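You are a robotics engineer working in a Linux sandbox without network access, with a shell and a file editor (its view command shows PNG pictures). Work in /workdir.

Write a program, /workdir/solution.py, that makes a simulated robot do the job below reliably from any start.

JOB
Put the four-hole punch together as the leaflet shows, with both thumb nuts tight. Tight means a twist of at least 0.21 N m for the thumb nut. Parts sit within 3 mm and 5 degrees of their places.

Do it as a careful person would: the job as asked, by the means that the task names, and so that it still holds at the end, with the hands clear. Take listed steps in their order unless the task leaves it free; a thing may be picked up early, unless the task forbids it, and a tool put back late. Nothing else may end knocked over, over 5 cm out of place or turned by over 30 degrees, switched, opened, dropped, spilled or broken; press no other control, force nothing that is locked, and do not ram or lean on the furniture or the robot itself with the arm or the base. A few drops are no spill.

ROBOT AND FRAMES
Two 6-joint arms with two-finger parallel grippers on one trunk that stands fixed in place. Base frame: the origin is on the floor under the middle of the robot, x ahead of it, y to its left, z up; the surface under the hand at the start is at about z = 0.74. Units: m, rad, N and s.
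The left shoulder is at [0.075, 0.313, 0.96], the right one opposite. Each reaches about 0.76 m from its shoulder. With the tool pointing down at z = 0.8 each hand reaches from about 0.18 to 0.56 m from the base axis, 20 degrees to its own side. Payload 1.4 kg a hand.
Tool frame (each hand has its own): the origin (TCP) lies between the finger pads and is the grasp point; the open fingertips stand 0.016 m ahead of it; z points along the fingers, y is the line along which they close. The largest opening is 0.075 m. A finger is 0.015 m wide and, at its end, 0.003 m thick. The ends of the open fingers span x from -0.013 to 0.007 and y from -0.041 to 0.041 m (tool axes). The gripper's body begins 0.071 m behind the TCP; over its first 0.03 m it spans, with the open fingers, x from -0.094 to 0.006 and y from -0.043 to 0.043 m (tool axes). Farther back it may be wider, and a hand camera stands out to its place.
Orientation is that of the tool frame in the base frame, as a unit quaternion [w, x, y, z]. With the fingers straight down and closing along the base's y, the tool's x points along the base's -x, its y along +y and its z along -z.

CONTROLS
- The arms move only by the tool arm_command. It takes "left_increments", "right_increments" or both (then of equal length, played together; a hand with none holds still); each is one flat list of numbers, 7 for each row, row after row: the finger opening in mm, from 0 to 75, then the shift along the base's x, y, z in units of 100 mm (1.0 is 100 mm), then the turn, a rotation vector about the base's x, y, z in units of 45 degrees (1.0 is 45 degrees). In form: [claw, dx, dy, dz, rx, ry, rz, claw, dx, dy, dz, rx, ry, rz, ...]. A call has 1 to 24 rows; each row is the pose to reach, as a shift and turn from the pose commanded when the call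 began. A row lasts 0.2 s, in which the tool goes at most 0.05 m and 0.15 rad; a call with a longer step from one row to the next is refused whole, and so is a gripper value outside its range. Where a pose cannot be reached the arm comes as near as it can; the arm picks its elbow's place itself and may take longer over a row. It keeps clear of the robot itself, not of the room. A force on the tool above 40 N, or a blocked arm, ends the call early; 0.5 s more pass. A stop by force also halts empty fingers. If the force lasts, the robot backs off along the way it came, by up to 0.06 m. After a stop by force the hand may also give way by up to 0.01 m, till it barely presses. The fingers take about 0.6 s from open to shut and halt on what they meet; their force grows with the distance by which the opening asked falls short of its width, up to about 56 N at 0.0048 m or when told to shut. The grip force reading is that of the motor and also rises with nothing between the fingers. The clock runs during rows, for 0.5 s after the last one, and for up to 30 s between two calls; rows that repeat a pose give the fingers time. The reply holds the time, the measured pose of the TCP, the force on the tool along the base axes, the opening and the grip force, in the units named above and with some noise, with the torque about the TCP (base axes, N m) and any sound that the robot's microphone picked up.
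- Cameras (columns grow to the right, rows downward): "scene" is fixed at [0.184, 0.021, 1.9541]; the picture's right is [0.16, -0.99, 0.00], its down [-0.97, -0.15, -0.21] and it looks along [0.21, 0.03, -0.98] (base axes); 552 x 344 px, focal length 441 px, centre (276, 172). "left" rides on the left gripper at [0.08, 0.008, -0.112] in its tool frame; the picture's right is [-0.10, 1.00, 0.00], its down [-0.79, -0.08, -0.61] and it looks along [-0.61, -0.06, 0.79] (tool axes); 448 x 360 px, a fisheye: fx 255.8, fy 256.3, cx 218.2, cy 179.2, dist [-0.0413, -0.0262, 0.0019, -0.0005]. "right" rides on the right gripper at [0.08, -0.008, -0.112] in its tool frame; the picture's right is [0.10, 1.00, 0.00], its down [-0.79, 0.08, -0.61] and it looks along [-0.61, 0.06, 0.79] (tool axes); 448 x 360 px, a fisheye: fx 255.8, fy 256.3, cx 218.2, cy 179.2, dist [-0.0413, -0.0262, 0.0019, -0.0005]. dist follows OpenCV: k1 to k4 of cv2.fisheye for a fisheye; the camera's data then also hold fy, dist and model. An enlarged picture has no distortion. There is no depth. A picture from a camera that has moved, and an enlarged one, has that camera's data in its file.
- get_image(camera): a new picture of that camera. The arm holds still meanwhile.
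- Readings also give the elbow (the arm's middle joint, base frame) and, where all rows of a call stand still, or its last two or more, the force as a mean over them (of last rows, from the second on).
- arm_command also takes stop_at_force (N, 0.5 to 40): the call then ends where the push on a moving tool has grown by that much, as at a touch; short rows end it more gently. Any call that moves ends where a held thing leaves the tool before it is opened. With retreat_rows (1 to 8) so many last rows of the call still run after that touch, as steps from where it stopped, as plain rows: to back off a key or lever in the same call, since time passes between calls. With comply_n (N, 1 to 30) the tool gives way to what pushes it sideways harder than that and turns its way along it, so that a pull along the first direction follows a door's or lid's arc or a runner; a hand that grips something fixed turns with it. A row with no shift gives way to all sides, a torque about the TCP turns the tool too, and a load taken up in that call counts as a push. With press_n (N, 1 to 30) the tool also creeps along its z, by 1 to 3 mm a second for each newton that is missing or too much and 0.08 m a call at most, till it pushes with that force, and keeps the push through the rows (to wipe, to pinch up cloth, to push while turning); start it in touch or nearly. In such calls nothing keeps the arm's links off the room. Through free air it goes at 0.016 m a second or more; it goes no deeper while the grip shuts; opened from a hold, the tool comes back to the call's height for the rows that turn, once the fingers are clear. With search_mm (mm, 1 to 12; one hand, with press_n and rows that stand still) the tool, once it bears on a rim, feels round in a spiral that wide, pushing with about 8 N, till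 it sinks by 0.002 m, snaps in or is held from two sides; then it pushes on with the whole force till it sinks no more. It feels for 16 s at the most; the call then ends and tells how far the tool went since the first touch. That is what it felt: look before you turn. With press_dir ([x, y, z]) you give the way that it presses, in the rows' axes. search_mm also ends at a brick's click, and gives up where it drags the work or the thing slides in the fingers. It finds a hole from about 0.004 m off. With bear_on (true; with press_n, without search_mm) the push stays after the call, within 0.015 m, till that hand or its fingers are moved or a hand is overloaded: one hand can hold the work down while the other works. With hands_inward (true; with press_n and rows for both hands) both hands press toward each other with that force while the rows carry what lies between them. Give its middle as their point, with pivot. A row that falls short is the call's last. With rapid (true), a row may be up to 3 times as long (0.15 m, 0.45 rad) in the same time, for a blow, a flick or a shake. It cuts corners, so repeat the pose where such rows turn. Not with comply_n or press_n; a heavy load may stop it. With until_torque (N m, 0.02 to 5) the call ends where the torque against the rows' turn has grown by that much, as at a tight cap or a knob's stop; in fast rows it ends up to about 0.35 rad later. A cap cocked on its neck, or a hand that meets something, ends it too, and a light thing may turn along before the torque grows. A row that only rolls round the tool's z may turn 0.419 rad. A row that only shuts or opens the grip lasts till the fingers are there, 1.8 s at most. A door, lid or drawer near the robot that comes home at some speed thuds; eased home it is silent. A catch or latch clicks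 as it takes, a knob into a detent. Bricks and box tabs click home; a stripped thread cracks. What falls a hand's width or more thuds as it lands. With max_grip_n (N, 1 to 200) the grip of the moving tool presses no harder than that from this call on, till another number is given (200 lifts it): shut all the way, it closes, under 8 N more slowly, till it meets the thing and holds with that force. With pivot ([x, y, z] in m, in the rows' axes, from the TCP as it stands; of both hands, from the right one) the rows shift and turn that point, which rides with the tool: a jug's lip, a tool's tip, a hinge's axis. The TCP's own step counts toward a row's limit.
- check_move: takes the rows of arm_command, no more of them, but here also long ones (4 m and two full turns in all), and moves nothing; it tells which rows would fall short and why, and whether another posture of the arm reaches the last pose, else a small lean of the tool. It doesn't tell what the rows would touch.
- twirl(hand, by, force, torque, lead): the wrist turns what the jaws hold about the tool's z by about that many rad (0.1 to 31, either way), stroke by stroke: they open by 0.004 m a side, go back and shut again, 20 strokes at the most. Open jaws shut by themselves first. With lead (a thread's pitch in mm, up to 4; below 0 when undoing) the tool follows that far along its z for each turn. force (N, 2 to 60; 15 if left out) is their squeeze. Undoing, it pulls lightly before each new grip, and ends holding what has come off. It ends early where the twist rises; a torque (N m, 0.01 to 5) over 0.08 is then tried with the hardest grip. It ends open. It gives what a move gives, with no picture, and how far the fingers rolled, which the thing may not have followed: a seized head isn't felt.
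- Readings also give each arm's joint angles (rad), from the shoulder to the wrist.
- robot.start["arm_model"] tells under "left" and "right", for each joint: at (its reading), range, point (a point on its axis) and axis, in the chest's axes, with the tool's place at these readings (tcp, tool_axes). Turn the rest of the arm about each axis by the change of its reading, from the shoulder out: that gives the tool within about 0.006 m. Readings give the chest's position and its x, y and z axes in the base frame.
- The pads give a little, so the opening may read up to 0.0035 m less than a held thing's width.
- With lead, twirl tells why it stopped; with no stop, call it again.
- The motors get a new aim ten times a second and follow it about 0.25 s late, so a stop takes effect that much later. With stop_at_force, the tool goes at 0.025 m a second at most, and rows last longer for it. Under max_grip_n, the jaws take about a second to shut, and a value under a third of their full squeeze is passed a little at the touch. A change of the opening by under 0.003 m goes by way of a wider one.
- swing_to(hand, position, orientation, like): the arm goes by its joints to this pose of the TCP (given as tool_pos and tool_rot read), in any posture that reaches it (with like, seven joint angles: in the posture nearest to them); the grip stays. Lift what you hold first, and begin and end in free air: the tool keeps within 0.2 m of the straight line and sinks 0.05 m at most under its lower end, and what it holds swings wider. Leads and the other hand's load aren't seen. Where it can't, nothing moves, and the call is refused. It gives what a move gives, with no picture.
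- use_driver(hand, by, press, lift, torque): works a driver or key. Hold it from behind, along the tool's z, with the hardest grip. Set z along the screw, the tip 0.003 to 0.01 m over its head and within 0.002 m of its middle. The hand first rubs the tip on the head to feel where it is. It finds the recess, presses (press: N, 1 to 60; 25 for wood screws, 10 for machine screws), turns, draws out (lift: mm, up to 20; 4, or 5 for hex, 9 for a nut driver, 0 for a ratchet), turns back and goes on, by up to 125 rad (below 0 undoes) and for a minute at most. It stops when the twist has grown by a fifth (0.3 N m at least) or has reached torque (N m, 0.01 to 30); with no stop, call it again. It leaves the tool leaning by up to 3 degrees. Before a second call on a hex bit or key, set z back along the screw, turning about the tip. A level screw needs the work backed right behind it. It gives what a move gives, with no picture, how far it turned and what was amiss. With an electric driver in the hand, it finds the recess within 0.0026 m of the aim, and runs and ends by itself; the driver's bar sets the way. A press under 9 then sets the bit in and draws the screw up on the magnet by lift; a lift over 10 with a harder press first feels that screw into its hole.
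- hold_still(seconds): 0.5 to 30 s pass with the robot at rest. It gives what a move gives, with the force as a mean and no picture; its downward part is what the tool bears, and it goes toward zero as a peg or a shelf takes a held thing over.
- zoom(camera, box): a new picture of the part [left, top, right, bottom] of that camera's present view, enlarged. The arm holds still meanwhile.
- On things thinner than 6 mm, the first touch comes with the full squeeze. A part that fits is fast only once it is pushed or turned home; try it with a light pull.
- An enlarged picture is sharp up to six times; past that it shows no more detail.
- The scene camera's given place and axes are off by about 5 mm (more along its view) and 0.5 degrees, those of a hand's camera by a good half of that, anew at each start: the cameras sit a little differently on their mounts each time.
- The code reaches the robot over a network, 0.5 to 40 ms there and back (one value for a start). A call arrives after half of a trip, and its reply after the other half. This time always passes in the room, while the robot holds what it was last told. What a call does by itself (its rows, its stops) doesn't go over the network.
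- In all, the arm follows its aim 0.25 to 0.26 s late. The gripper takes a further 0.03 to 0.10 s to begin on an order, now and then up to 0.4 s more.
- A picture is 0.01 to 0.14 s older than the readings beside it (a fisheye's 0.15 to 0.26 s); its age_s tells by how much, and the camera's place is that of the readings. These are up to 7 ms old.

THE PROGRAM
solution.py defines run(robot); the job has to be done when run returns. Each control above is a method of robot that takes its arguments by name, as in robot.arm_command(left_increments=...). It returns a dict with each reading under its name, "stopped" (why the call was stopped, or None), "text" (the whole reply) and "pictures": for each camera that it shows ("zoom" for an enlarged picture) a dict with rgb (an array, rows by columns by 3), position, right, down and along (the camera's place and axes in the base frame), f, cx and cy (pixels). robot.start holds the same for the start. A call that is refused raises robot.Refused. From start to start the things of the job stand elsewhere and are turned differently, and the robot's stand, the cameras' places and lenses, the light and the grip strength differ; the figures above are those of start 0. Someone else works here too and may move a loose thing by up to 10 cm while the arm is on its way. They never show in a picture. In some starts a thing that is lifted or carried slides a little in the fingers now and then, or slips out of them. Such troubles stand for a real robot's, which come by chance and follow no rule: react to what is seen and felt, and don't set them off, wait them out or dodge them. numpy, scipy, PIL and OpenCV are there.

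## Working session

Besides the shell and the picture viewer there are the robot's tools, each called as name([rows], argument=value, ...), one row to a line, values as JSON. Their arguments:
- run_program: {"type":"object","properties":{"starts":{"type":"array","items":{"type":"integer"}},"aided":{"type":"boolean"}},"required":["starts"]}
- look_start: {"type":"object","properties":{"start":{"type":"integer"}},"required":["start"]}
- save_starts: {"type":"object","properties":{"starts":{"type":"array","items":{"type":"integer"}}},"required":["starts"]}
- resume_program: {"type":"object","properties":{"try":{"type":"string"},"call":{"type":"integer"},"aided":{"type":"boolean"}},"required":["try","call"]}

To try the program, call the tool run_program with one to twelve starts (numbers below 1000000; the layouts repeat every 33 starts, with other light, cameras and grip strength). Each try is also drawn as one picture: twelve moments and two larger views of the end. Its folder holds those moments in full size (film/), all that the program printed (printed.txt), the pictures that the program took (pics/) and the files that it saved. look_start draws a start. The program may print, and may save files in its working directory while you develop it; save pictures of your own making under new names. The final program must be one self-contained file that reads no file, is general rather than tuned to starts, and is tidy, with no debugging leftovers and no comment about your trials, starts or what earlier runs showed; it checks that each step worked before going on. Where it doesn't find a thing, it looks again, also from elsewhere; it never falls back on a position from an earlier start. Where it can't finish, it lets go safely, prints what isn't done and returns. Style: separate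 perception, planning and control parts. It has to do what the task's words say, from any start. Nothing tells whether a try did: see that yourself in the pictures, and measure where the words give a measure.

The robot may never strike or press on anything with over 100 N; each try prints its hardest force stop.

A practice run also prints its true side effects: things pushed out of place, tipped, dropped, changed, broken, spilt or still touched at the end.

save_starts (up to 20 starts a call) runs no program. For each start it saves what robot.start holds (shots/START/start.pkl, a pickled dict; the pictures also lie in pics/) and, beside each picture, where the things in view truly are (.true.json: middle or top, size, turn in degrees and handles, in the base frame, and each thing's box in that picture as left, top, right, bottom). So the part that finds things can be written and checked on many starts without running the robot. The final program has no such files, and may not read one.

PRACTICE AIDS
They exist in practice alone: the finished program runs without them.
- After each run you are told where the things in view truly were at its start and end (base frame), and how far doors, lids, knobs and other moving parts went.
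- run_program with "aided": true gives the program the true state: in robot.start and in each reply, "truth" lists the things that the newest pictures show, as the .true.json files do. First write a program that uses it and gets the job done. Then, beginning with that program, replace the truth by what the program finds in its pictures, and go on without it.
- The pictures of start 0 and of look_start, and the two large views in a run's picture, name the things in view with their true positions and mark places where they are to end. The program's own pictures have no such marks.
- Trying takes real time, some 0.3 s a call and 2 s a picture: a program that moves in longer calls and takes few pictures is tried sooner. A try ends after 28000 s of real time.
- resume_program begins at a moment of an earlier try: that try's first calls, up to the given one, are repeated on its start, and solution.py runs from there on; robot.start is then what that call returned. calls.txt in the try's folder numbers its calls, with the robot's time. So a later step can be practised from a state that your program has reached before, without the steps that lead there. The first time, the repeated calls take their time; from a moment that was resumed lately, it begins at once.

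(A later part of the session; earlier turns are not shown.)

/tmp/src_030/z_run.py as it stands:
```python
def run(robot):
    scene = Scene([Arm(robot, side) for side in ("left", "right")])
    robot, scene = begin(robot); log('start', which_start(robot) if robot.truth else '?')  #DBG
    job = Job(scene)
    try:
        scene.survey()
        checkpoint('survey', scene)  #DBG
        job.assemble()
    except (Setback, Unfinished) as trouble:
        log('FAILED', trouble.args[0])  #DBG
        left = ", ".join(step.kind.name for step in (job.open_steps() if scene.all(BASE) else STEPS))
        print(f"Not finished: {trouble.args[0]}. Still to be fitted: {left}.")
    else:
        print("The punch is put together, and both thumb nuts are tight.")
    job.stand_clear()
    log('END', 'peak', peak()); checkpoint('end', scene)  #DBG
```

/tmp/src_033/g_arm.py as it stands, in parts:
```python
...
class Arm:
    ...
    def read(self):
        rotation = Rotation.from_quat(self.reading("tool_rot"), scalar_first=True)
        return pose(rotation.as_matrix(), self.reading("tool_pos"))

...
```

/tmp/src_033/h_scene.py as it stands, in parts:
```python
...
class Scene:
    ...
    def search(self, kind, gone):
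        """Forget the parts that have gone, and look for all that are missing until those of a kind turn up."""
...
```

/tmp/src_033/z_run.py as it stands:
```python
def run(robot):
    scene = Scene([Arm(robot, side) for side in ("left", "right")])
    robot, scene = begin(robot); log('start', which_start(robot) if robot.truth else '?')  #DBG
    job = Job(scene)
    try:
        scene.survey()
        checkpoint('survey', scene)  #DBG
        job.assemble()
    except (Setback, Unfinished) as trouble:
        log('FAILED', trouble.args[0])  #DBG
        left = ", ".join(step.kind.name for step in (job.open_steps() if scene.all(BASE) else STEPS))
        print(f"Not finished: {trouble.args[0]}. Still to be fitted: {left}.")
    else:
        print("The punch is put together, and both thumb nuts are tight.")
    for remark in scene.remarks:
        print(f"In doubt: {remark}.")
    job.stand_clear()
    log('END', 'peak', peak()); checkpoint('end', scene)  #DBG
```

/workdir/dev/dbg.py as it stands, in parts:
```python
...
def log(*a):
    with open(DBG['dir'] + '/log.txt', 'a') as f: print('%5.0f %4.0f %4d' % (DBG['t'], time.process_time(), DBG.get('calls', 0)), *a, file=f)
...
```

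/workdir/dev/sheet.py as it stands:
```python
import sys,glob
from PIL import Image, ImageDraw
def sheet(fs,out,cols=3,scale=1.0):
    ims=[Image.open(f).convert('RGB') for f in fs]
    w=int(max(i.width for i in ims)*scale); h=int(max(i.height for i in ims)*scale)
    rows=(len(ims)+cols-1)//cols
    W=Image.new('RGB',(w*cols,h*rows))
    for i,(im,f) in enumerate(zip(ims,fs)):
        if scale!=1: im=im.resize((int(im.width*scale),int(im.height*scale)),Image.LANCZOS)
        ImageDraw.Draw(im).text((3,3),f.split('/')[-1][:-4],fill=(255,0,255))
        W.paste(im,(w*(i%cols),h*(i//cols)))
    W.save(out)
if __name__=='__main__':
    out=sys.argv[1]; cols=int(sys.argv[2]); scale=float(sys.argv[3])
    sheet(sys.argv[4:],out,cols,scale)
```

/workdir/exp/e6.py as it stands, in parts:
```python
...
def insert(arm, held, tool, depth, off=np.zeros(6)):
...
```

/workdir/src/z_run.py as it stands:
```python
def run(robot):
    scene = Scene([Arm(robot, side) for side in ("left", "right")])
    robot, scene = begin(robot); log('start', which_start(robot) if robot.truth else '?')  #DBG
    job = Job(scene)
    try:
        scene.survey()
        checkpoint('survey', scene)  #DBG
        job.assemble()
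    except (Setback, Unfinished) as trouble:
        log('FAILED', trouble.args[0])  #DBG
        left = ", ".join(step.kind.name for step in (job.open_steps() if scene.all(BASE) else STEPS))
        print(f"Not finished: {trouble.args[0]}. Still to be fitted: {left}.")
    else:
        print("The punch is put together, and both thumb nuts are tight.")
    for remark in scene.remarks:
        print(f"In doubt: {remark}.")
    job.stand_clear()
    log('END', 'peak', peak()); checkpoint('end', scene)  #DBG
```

```bash
cd /workdir && cat > dev/held.py <<'E'
import sys,glob,re,collections,numpy as np
np.set_printoptions(precision=1,suppress=True,linewidth=200)
S=collections.defaultdict(list); SN=collections.defaultdict(list)
for run in sys.argv[1:]:
  for f in sorted(glob.glob('runs/%s_start*/log.txt'%run)):
    for l in open(f):
        m=re.search(r'PICK (.*?) (left|right).*pitch (\d+)',l)
        if m: kind=m.group(1); first=None; n=0; ns=0; pitch=int(m.group(3))
        m=re.search(r'held \[(.*?)\] \[(.*?)\] (\S+)',l)
        if m:
            p=np.array(m.group(1).split(),float); d=np.array(m.group(2).split(),float); n+=1
            if first is None: first=p
            if n==2: S[kind].append(np.r_[p-first,d[3:],d[1],float(m.group(3))*100])
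        m=re.search(r'sound \[(.*?)\]',l)
        if m:
            ns+=1
            if ns==1: SN[kind].append(np.mean(np.array(m.group(1).split(),float)))
for k,v in S.items():
    v=np.array(v); print('%-11s'%k,len(v),'first',np.median(v[:,:3],0),v[:,:3].std(0),'second',np.median(v[:,3:7],0),v[:,3:7].std(0),'share',np.percentile(v[:,7],[0,10,50]))
for k,v in SN.items(): print(k,np.sort(v))
E
python3 dev/held.py 030 033; awk '$3>=154 && $3<=310' runs/033_start12/log.txt | grep -vE "blob|LAG|spot|reply" | cut -c1-170 | head -64
```

```text
die         78 first [ 0.1  0.  -0.5] [1.2 0.1 1.9] second [0.  0.  0.  1.6] [0.5 0.3 0.7 8.6] share [ 5.  84.7 93. ]
paper bed   23 first [-0.2  0.   0.2] [0.8 0.2 1.3] second [-0.1 -0.1  0.2 -0.4] [ 0.5  0.1  0.9 26.2] share [65.  78.2 85. ]
collar      32 first [-0.5 -0.1  0.4] [0.9 0.2 1.1] second [0.  0.  0.  0.2] [0.1 0.1 0.2 2.1] share [82.  87.1 91. ]
guide bar   16 first [-0.2  0.  -0.3] [0.7 0.1 0.7] second [-0.1  0.   0.  -1.1] [0.2 0.1 0.2 6.9] share [83.  87.5 96. ]
thumb nut   32 first [-1.2  0.1  1.5] [1.4 0.2 1.9] second [-0.1  0.   0.1 -1.6] [ 0.6  0.1  1.1 27.4] share [76. 81. 84.]
spring      49 first [-2.8 -0.2  3.4] [2.3 0.5 3.9] second [ -0.6   0.    1.2 -15. ] [ 1.9  0.4  3.  38.3] share [63.  76.8 87. ]
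pin         11 first [-1.5 -0.1  1.8] [1.5 0.5 2.8] second [-0.1  0.   0.1 -0.1] [ 0.5  1.   0.6 12.9] share [73. 77. 87.]
handle bar  4 first [0.6 0.2 2.1] [1.4 0.1 1.6] second [ 0.1 -0.2  0.9 -0.3] [0.6 0.1 1.  5.4] share [ 96.   97.2 100. ]
die [-4.  -2.1 -2.1 -1.9 -1.8 -1.6 -1.6 -1.5 -1.5 -1.5 -1.5 -1.4 -1.4 -1.3 -1.3 -1.2 -1.2 -1.2 -1.2 -1.1 -1.1 -1.1 -1.  -0.9 -0.9 -0.9 -0.8 -0.8 -0.7 -0.7 -0.7 -0.7 -0.7 -0.7 -0.6 -0.6 -0.6 -0.6 -0.6
 -0.6 -0.6 -0.6 -0.6 -0.6 -0.5 -0.4 -0.3 -0.2 -0.2 -0.2 -0.1 -0.1  0.1  0.1  0.1  0.1  0.2  0.2  0.3  0.4  0.4  0.9  0.9  1.   1.4  1.5  1.5  1.5  2.6  2.8  6.3 10. ]
spring [-7.4 -6.9 -6.5 -6.5 -6.3 -5.8 -5.4 -5.4 -5.2 -5.  -5.  -4.9 -4.8 -4.7 -4.4 -3.8 -3.4 -3.4 -3.2 -2.9 -2.4 -2.3 -2.2 -2.2 -2.  -0.7 -0.6 -0.1  0.4  0.4  1.1  1.2  1.3  1.4  3.4  3.8  5.2  5.2  7.9
  9.2 13.5]
pin [-2.8 -2.1 -1.  -0.9 -0.7 -0.3 -0.2  0.   0.2  4.6]
handle bar [0.6 0.6 0.7 1.5]
  170   33  154  ref 0.91 553 [  2.  -29.5   6.3   8.4   4.4  -3.8] sd [2.1 1.4 2.8 0.3 0.4 0.2]
  170   34  154  seat wide 0.53 -> 0.57 [  0.  -16.1   0.    0.8  -0.4   0.5] [ -1.6 -26.3   0.    1.   -0.4   0.5]
  170   34  154  done die 15 2 0.53 [  0.  -16.1   0.    0.8  -0.4   0.5] True truth [470.  38. 759.] tilt 0 yaw 60.0 err [ 6.3  5.1 -1.6]
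  170   34  154 SEATED die
  170   34  154 PICK die left [571.2 469.9 748.1] tilt 0 cost 2.8 pitch 22 elbow 0.92 final
  177   34  158  close 366 c0.58 e0.60 [0. 0. 0. 0.]
  177   34  158  fit 0.84 [ 0.5  1.5 -0.   0.5 -0.2 -0.4]
  177   34  158  delta [ 3.1  7.  -0.   0.2 -0.6 -0.2] truth [572. 466. 748.] tilt 0 yaw -102.0 err [-0.5  3.3 -0. ]
  184   34  161  closed 0.017 51.3 miss [ 2.8  2.1 -0.4  0.1 -0.1  1.7]
  186   35  163  held [ 3.2  0.  16.9] [ 3.7  5.3 -6.3  0.1 -0.2 -0.3] 0.87 truth [569. 464. 771.] tilt 1 yaw -102.0 err [-0.7  4.   0.7]
  191   35  165  held [ 3.3 -0.2 16.7] [ 2.1  1.8 -3.5  0.2  0.  -0.4] 0.89 truth [471. -41. 791.] tilt 1 yaw -170.0 err [-1.6  0.4  1.7]
  191   35  166  ref 0.81 931 [-4.9  3.6  0.2 -0.1 -2.6  0.8] sd [1.1 2.2 0.9 0.1 0.1 0.1]
  194   35  168   gap [7.1 7.1] [ 2.9 -8.6  6.9 -7.8  9.3  7.1] [-0.9, 0.0, 2.4]
  195   35  169   sound [0.1 0.1] ray [ 45.8 -59.5 -66.1] slide [-0.4  0.5]
  200   35  170   settled [-1.2  2.4 -3.5 -0.8 -0.9 11.1]
  201   35  171   gap [1.1 1.1] [ 4.7  2.6 -0.5 -2.  -0.2  1.1] [-1.9, 1.3, 2.2]
  205   35  175  ref 0.77 510 [ -7.  -15.3  -1.2   0.8  -1.   -0.4] sd [1.4 2.7 1.1 0.1 0.1 0.2]
  208   35  177  ref 0.94 479 [  3.7 -17.5  -2.3   7.1  -4.8  -3.4] sd [2.2 1.4 2.9 0.3 0.5 0.2]
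  208   36  177  seat wide 0.46 -> 0.59 [-15.8 -75.1  -0.2   0.3  -1.5   1.4] [-8.8 64.1  3.4 -2.6 -2.2  2.8]
  208   36  177  done die 22 2 0.59 [-8.8 64.1  3.4 -2.6 -2.2  2.8] False truth [467. -42. 759.] tilt 0 yaw -170.0 err [ 4.7 -2.9  0.3]
  211   36  179  ref 0.83 504 [ 5.  -1.4  1.2 -2.9 -4.6  1.5] sd [2.1 1.5 2.5 0.2 0.9 0.2]
  211   36  179  seat wide 0.32 -> 0.39 [-26.6 -76.4  -0.1   0.3  -1.7   1.5] [-70.5   5.8   4.8  -3.1  -4.1   4.7]
  211   36  179  done die 24 3 0.39 [-70.5   5.8   4.8  -3.1  -4.1   4.7] False truth [467. -42. 759.] tilt 0 yaw -170.0 err [ 0.4 -6.6  3.6]
  211   36  179 SETBACK the die isn't seen on its seat
  248   45  230 found die [500.  180.1 748.3] tilt 0 truth [473. 118. 759.] tilt 0 yaw -32.0 err [ 27.   62.1 -10.7]
  261   45  231 PICK die left [603.1 143.6 748.8] tilt 0 cost 3.1 pitch 23 elbow 0.64 final
  268   46  235  close 276 c0.57 e0.59 [0. 0. 0. 0.]
  268   46  235  fit 0.92 [ 1.4 -1.2  0.  -0.2 -0.2  0.9]
  268   46  235  delta [-0.3 -0.9 -0.   2.3 -3.2 -2.5] truth [605. 139. 748.] tilt 0 yaw 3.0 err [ 0.4  1.5 -1.7]
  276   46  238  closed 0.017 50.8 miss [1.9 0.9 1.  0.4 0.6 0.1]
  277   46  240  held [ 3.7  0.  18.5] [-2.3  6.7  3.9  1.4 -0.3 -2.3] 0.89 truth [602. 138. 770.] tilt 1 yaw 2.0 err [-0.7  1.9  0.3]
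  280   46  242  held [ 5.  -0.3 16.2] [-3.5  4.4  5.9  0.5  0.2 -0.8] 0.92 truth [471. -41. 790.] tilt 2 yaw -29.0 err [-1.9  1.   1.4]
  280   46  243  ref 0.70 943 [-7.1 -1.  -1.  -0.1 -2.5  0.5] sd [1.2 2.3 0.9 0.1 0.1 0.1]
  284   46  245   gap [17. 17.] [  0.4 -11.8   1.5  -6.    7.4  17. ] [0.1, -1.5, 7.6]
  285   46  246   sound [10. 10.] ray [ 43.5 -57.4 -69.4] slide [-2.7  3.6]
  289   46  247   settled [-0.9 -1.4 -0.1  0.3 -0.8 11.6]
  291   46  248   gap [7.3 7.3] [-0.2 -3.2  0.1  0.9 -0.   7.3] [0.5, -0.6, 6.0]
  303   46  251   gap [7.5 7.5] [ 1.8 -7.1 -2.2  1.7  0.1  7.5] [-0.3, 0.2, 4.3]
  305   46  253  held [ 5.5 -0.1 15.4] [ 1.7  1.6 -3.   0.  -0.  -0. ] 0.94 truth [465. -39. 786.] tilt 0 yaw -30.0 err [-1.5  1.   2.1]
  305   46  254  ref 0.65 894 [-14.9  14.9  -1.    0.4  -3.7  -4.7] sd [1.4 2.8 1.1 0.1 0.1 0.1]
  308   46  256   gap [12.1 12.1] [-1.4 -1.   0.4 -7.9  7.9 11.9] [0.1, 0.6, 6.0]
  309   46  257   sound [5.1 5.1] ray [ 44.5 -58.6 -67.7] slide [-1.6  2.1]
  314   46  258   settled [-1.   5.4 -1.6 -0.3 -1.4 10.6]
  315   46  259   gap [7.2 7.2] [-3.  -6.3 -0.7  2.3 -0.7  7.2] [-0.6, -0.3, 2.2]
  327   46  262   gap [6.8 6.8] [-0.3 -7.4 -0.2  4.3 -4.3  6.9] [-2.1, 1.6, 4.2]
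  329   47  264  held [ 5.5 -0.1 15.4] [ 2.5  1.3 -4.3  0.  -0.  -0. ] 0.97 truth [463. -45. 789.] tilt 0 yaw -30.0 err [-1.3  1.4  2.1]
  329   47  265  ref 0.57 850 [-17.4  11.2  -4.6   0.7  -2.3  -3.3] sd [1.8 3.  1.1 0.1 0.1 0.2]
  332   47  267   gap [10.8 10.8] [ 0.2 -3.8  3.4 -8.3  9.4 10.3] [1.3, -1.8, 5.9]
  334   47  268   sound [3.8 3.8] ray [ 45.  -58.8 -67.2] slide [-1.3  1.7]
  338   47  269   settled [-3.9  9.2 -1.4 -3.8 -1.4 10.4]
  340   47  270   gap [6.6 6.6] [-3.6 -1.7 -2.  -1.4 -0.9  6.7] [-1.2, 1.8, 2.8]
  352   47  273   gap [6.6 6.6] [ 6.7 -5.9  0.  -0.6 -1.2  6.6] [1.0, -0.1, 4.7]
  353   47  275  held [ 5.5 -0.1 15.4] [ 2.3  0.2 -4.  -0.  -0.1  0. ] 0.97 truth [460. -39. 788.] tilt 0 yaw -30.0 err [-0.8  0.7  1.9]
  353   47  276  ref 0.65 814 [-11.9   6.8  -2.7   0.6  -1.5  -1.9] sd [1.5 2.8 1.  0.1 0.1 0.2]
  357   47  278   gap [2.3 2.3] [  4.1   5.8   1.  -10.6   9.9   1.6] [-1.2, 1.2, 1.9]
  358   47  279   gap [2. 2.] [  4.1   5.8   1.  -10.5  10.    1.3] [-1.5, 1.7, 4.0]
  360   47  280   sound [-5. -5.] ray [ 46.7 -60.8 -64.2] slide [ 0.9 -1.1]
  364   47  281   settled [19.  15.   9.1 -7.1  7.1 14.1]
  366   47  282   gap [7. 7.] [ 21.7  22.7  12.2 -11.    8.6   6.4] [-1.1, 3.4, 5.8]
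  378   47  285   gap [7. 7.] [  5.9   4.8   5.9 -12.8   8.3   6.4] [-6.0, 5.2, 1.8]
  379   47  287  held [ 5.5 -0.1 15.4] [ 1.8 -2.6 -3.2  0.   0.  -0.2] 0.96 truth [462. -30. 783.] tilt 0 yaw -30.0 err [-1.6  1.   1.8]
  379   47  288  ref 0.71 773 [  1.2 -13.7  -2.2   2.    0.2   0.1] sd [1.5 2.6 1.1 0.1 0.1 0.2]
  382   47  290   gap [13.7 13.7] [-1.9 -4.7 -0.3 -7.4  8.6 13.2] [0.2, -1.2, 6.1]
  384   47  291   sound [6.7 6.7] ray [ 44.6 -57.9 -68.3] slide [-2.   2.6]
```

```bash
cd /workdir && D=runs/033_start12/dbg; python3 dev/sheet.py /tmp/w/s.png 3 1.0 $D/0013_ref.jpg $D/0014_ref.jpg $D/0019_ref.jpg $D/0020_ref.jpg $D/0021_ref.jpg $D/0023_ref.jpg; grep -h " ref " runs/033_start*/log.txt | wc -l; grep -h " done " runs/033_start*/log.txt | grep -v spring | awk '{print $5, $(NF>0?8:1)}' | head -0; python3 - <<'E'
import re,glob,collections
S=collections.defaultdict(list)
for f in sorted(glob.glob('/workdir/runs/033_start*/log.txt')):
    for l in open(f):
        m=re.search(r'done (.*?) (\d+) (\d) (\S+) \[(.*?)\] (\w+)',l)
        if m: d=[float(x) for x in m.group(5).split()]; S[m.group(1)].append('%s/%s%s(%.0f,%.0f,%.0f)'%(m.group(3),m.group(4)[2:],m.group(6)[0],*d[3:]))
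for k,v in S.items(): print(k,' '.join(v))
E
```

```text
235
die 2/60T(-2,0,1) 2/55T(-1,-0,0) 2/45T(1,-1,1) 2/66T(-0,-0,1) 2/62T(0,1,1) 2/53T(1,-0,0) 2/59F(-3,-2,3) 3/39F(-3,-4,5) 2/53T(-0,-1,1) 2/63F(-4,-3,2) 3/44F(-4,-3,2) 2/53T(-1,0,-0) 2/59T(-1,1,1) 2/51T(2,2,-0) 2/57F(1,4,-2) 3/53T(1,2,-1) 2/66T(-1,-2,1) 2/67T(0,-1,0) 2/56T(-0,-0,1) 2/50T(1,-0,1) 2/62F(-3,-3,3) 3/48T(-0,0,1)
paper bed 2/98T(1,-1,-0) 2/97T(1,0,-0) 2/90T(1,1,-0) 2/88T(1,-0,-0)
collar 2/62T(0,1,0) 2/81T(0,1,-0) 2/81T(-1,0,-0) 2/77T(0,0,-0) 2/70T(-0,-0,0) 2/79T(0,-0,-0) 2/70T(-0,0,0) 2/76T(-0,-0,-0)
guide bar 2/94T(0,1,-1) 2/94T(0,-0,0) 2/92T(-0,-1,0) 2/94T(-1,0,-0)
thumb nut 2/75F(-1,-1,7) 3/71F(-1,-1,7) 2/55F(2,0,7) 3/51F(1,0,7) 2/59T(2,0,0) 2/74T(1,-0,0) 2/50T(2,-0,0) 2/74T(-0,0,0) 2/77F(-0,-0,7) 3/72F(-0,-0,7)
spring 2/50F(-3,1,1) 3/33F(6,-10,1) 2/40F(-5,-1,2) 3/32F(1,-9,1) 2/58F(-1,-2,0) 3/56F(-1,-2,0) 2/66T(-0,0,-1) 2/57T(0,1,-0) 2/64T(0,0,-1) 2/63F(-1,4,-1) 3/63F(-1,3,0) 2/71T(-1,0,-1) 2/67F(1,1,1) 3/55F(2,1,-0) 2/40F(8,-12,1) 3/35F(10,-11,0) 2/29F(8,-11,0) 3/26F(9,-6,-2) 2/64F(-2,-4,1) 3/57T(-2,-1,-0) 2/47F(4,1,-0) 3/31F(8,1,-1) 2/54F(-2,-4,0) 3/61T(-2,-2,-2) 2/71T(-1,0,-1) 2/72T(-2,1,0) 2/50F(-4,-3,1) 3/46F(-4,-2,1) 2/69T(-1,-0,-1)
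```

View /tmp/w/s.png

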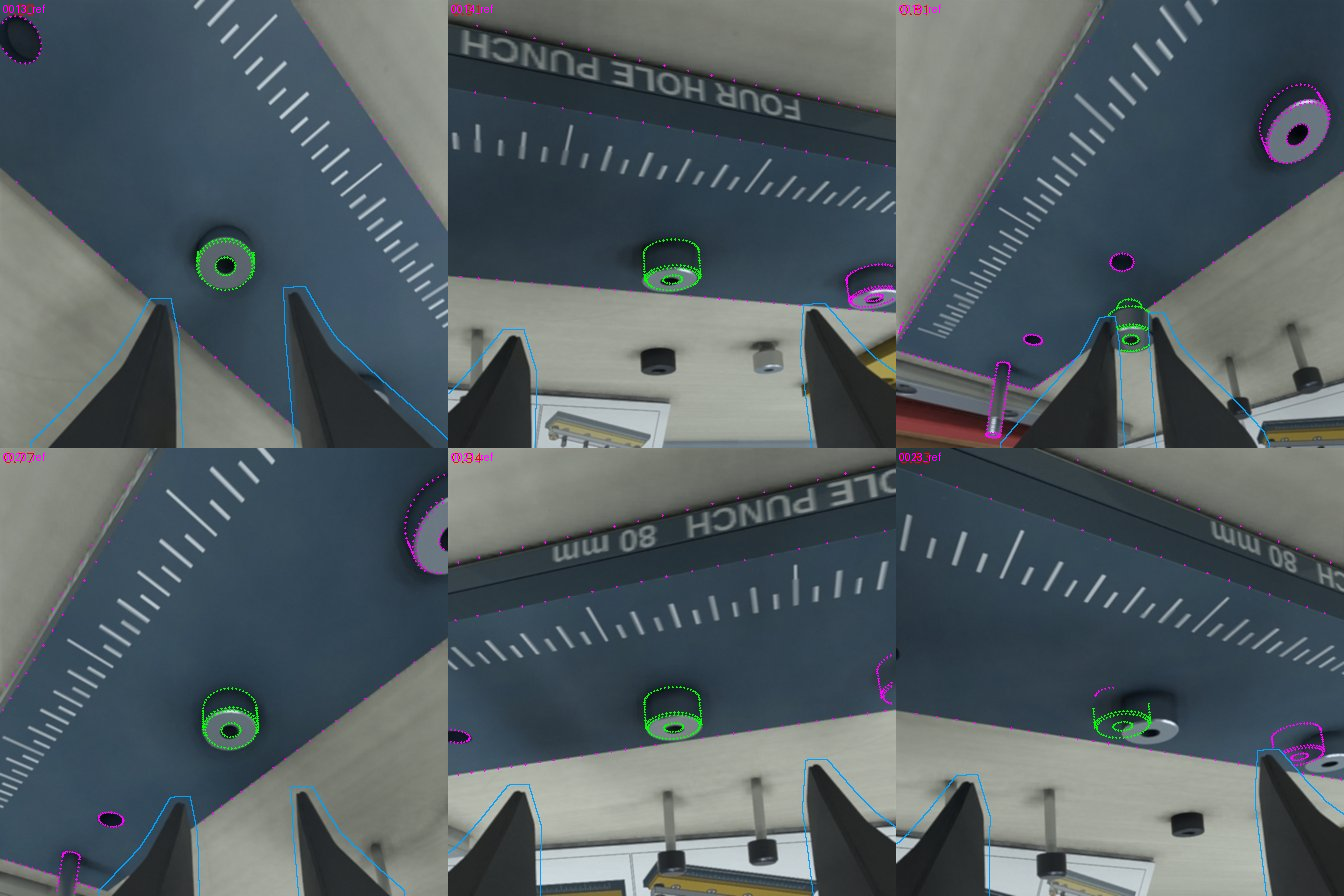

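```bash
cd /workdir && python3 - <<'E'
import sys; sys.path.insert(0,'/workdir/dev')
from ed import *
import os; os.chdir('/workdir/dev')
print(open('ed.py').read())
E
sed -n 60,102p src/e_scene.py; sed -n 205,256p src/e_scene.py;  sed -n 285,326p src/e_scene.py
```

```text
def sub(f,a,b):
    f='/workdir/src/'+f; s=open(f).read(); assert s.count(a)==1,(f,s.count(a),a); open(f,'w').write(s.replace(a,b))
def between(f,a,b,new):
    f='/workdir/src/'+f; s=open(f).read(); i=s.index(a); j=s.index(b,i) if b else len(s); open(f,'w').write(s[:i]+new+s[j:])

            response[:near_robot] = 0
            if response.max() > best[0]:
                best = (response.max(), on_table(*self.point(response.argmax()), yaw))
        return best


class Relief:
    """The height of all things over the table, widened by each of a few clearances."""

    CLEARANCES = np.array([0, 2, 4, 6, 10, 14, 20]) * MM

    def __init__(self, things):
        self.chart = Chart(2 * MM)
        heights = np.full(self.chart.shape, TABLE, np.float32)
        pieces = [(piece[:, 2].max() + (3 * MM if thing.kind.small and not thing.seated else 0), piece)
                  for thing in things for piece in thing.pieces]
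        for top, piece in sorted(pieces, key=lambda pair: pair[0]):
            paint_hull(heights, self.chart.pixels(piece), float(top))
        self.layers = np.array([cv2.dilate(heights, self.chart.disc(c + 1e-6)).ravel() for c in self.CLEARANCES])

    def depths(self, poses, points):
        """For each layer and pose, how far the deepest of the points lies under the relief."""
        x, y, z = np.moveaxis(np.float32(poses[:, :3, :3]) @ np.float32(points.T) + np.float32(poses[:, :3, 3:]), 1, 0)
        rows, columns = (np.clip((values - low) / self.chart.cell + 0.5, 0, size - 1).astype(np.int32)
                         for values, low, size in zip((x, y), self.chart.CORNER, self.chart.shape))
        cells = rows * self.chart.shape[1] + columns
        return np.array([(layer[cells] - z).max(1) for layer in self.layers])

    def room(self, model, tools, opening):
        """The clearance around the hand at each tool pose; below zero where it would touch."""
        fingers = self.depths(tools, Gripper.finger_skin(opening)) < -1.2 * MM
        body = self.depths(tools, Gripper.body_skin(model.mount)) < -4 * MM
        return np.r_[-MM, self.CLEARANCES][(fingers[:-2] & body[2:]).sum(0)]

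    def blocks_view(self, model, tools, height):
        """Whether something hides the grasp point of each tool pose from the camera, raised by a height."""
        eyes = raised(tools @ model.mount, height)[:, :3, 3]
        parts = np.linspace(0.15, 1, 12)[:, None, None]
        points = (parts * eyes + (1 - parts) * tools[:, :3, 3]).reshape(-1, 3)
        return (self.depths(shift(points), np.zeros((1, 3)))[2] > 0).reshape(len(parts), -1).any(0)


@dataclass
    calibrate(models, sight(shots, bars, 5 * MM))
    return bars


def resting(thing, others):
    """The pose in which a thing, let fall straight down, lies lowest on the table and the others."""
    middle = thing.middle
    level = shift(middle) @ pose(rotation_onto(thing.place[:3, 2], UP)) @ shift(-middle) @ thing.place
    leans = np.zeros((1, 3)) if thing.kind.small else grid(np.arange(-3, 4) * 0.1, np.arange(-30, 31) * 0.01, [0])
    places = shift(middle) @ pose(turn(leans @ level[:3, :3].T)) @ shift(-middle) @ level
    depths = Relief(others).depths(places, thing.shape.skin)[1]
    best = (depths + 10 * MM * np.abs(leans[:, 0])).argmin()
    return raised(places[best], depths[best])


def find_bar(shots, kind, known, table, heights=np.arange(4) * 20 * MM, hints=()):
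    """Find one bar, which may lie on other things or near one of some hinted poses; None if it isn't seen."""
    spread, fits = [0.1, 0.05, 0.05, 0.01, 0.01, 0.005], []
    for place in hints:
        views = best_views(shots, carry(place, kind.shape.middle), 0.22, 6)
        fits.append(locate(views, kind.shape, place, spread, 10 * MM, known, level=False))
    for bar in spot_large(shots, kind, known, heights=heights, table=table, count=4):
        views = best_views(shots, bar.middle, 0.22, 6)
        flat = locate(views, bar.shape, bar.place, LEVEL, 12 * MM, known, 0.04)
        if np.mean([other.contains(carry(flat.place, bar.shape.skin), 0) for other in known], 1).max() < 0.1:
            fits.append(replace(flat, share=flat.share + 0.05))
        for reach in (12 * MM, 5 * MM) if len(heights) > 1 else ():
            fits.append(locate(views, bar.shape, resting(bar, known), spread, reach, known, 3 * reach, reach > 5 * MM))
            bar.place = fits[-1].place
        if any(fit.share > 0.6 for fit in fits):
            break
    fit = max(fits, key=lambda fit: fit.share, default=None)
    if fit: log('bar fits', ['%.2f' % f.share for f in fits], fit.place[:3, 3] * 1e3); show('bar', best_views(shots, fit.place[:3, 3], 0.22, 3), [Thing(kind, fit.place)])  #DBG
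    if fit is None or fit.share < 0.35:
        return None
    bar = Thing(kind, fit.place)
    return bar if kind.reversible else right_way_round(shots, bar, [kind], known)


def find_punch(shots, parts, others, table):
    """The pose of the base, first of the parts, with the rest of them on it; None if it isn't seen."""
    punch = as_one(parts)
    materials = [part.kind.materials[0] for part in parts[1:] if not part.kind.small]
    seen = next(spot_large(shots, BASE, others, materials, table=table), None)
    views = best_views(shots, (seen or parts[0]).middle, 0.25, 6)
    places = [punch.place] + ([] if seen is None else [seen.place, end_for_end(seen)])
    fits = [locate(views, punch.shape, place, LEVEL, 15 * MM, others, 0.04) for place in places]
    fit = max(fits, key=lambda fit: fit.share)
    log('punch fits', ['%.2f' % f.share for f in fits], twist_between(punch.place, fit.place) * 1e3)  #DBG
    return fit.place if fit.share > 0.3 else None




def best_views(shots, point, radius, count, others=()):
    """The views that show a point in the most detail, cropped to a radius around it."""
    around = point + grid(*[[-8 * MM, 8 * MM]] * 2, [0])
    ranked = []
    for view in views_of(shots):
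        if view.local(point)[2] > 0.05 and view.shows(view.project(around)).all():
            hidden = np.zeros(len(around), bool)
            for other in others:
                if np.linalg.norm(other.middle - point) < 0.25:
                    hidden |= other.hides(around, view.eye)
            size = np.linalg.norm(point - view.eye) / view.focal
            ranked.append((size * (1 + 2 * hidden.mean()), len(ranked), view))
    return [view.crop([point], radius) for _, _, view in sorted(ranked)[:count]]


# -- small parts ----------------------------------------------------------------

# How much each material at a pixel speaks for a piece of a small part; bright steel mirrors what is near.
LOOKS_MIRROR = np.array([0, 0, 0, -0.1, -0.1, -0.05, 0.6, 0])
LOOKS_STEEL = np.array([0, -0.1, 0, -0.5, -0.5, -0.3, 1, 0.1])
LOOKS_BLACK = np.array([0, -0.8, 0.4, -1, -1, -1, 0.4, 1])
LOOKS_BRASS = np.array([0, -1, -1, 1, -1, -0.3, -0.7, -0.3])
LOOKS_WIRE = np.array([0, -0.3, -0.5, 1, -0.5, 0, -0.3, 0])
LOOKS = {DIE: (LOOKS_MIRROR, LOOKS_STEEL), COLLAR: (LOOKS_BLACK,), NUT: (LOOKS_BRASS, LOOKS_BRASS),
         SPRING: (LOOKS_WIRE,), PIN: (LOOKS_MIRROR, LOOKS_BLACK)}
SUNK_IN_SEAT = {DIE: 7 * MM, SPRING: 3 * MM, PIN: 14 * MM}
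CLEAR_EVIDENCE = {DIE: 220, COLLAR: 450, NUT: 700, SPRING: 250, PIN: 200}


def tipped_axes(kind):
    """Directions in which the axis of a small part can point when it leans or lies."""
    tilts = {PIN: (30, 45, 58, 70, 82, 110), DIE: (22, 90, 110), NUT: (20, 125)}.get(kind, (22, 90))
    axes = []
    for tilt in np.radians(tilts):
        count = round((36 if kind is PIN else 14) * np.sin(tilt))
        axes += [about(2, yaw) @ about(1, tilt) @ UP for yaw in np.arange(count) * 2 * np.pi / count]
    return axes


@dataclass
```

```bash
cd /workdir; wc -l src/*.py; cat build.py; ls dev runs | head -100
```

```text
   197 src/a_geometry.py
   296 src/b_shapes.py
   312 src/c_vision.py
   156 src/d_calib.py
   486 src/e_scene.py
   104 src/e_vclose.py
   342 src/f_plan.py
   230 src/g_arm.py
   147 src/h_scene.py
   415 src/i_handling.py
   122 src/j_nuts.py
   135 src/y_job.py
    18 src/z_run.py
  2960 total
import glob,re,sys
dbg='final' not in sys.argv
files=[a for a in sys.argv[1:] if a.endswith('.py')]
src=sorted(glob.glob('/workdir/src/[a-y]_*.py'))+(files or ['/workdir/src/z_run.py'])
out=[]
for f in src:
    L=[l for l in open(f).read().rstrip('\n').split('\n') if not re.match(r'from [a-z]_\w+ import',l) and (dbg or not l.endswith('#DBG'))]
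    out.append('\n'.join(L).strip('\n'))
    if dbg and len(out)==1: out.append(open('/workdir/dev/dbg.py').read())
s='\n\n\n'.join(out)+'\n'
open('/workdir/solution.py','w').write(s); compile(s,'solution.py','exec'); print(len(s.split('\n')),'lines')
dev:
__pycache__
boot.py
boot2.py
cal1.py
cal2.py
cal3.py
cal4.py
cal5.py
calv.py
close.py
dbg.py
dims.py
ed.py
err1.py
err2.py
err3.py
ev.sh
fake.py
feelsim.py
fing.py
fit0.py
gam.py
guard.py
held.py
kin.py
lib.py
meas.py
meas2.py
miss.py
mos.py
nuts.py
par.sh
pfit.py
pic.py
plan.py
plot.py
refs.py
replay.py
shapefit.py
sheet.py
small.py
snd.py
starts.json
surv.py
trunk.py
truth.py
truths.json
vis0.py

runs:
002_start8
003_start13
003_start3
004_start8
005_start8
006_start8
007_start15
007_start8
007_start9
008_start0
008_start4
009_start15
009_start9
010_start15
011_start10
012_start14
012_start15
012_start9
013_start0
013_start1
013_start13
013_start15
013_start16
013_start18
013_start2
013_start3
013_start6
013_start8
014_start15
014_start8
015_start8
016_start8
017_start8
018_start0
018_start10
018_start11
018_start16
018_start17
018_start18
018_start2
018_start7
019_start7
020_start7
021_start0
021_start16
021_start18
021_start2
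022_start7
023_start7
```

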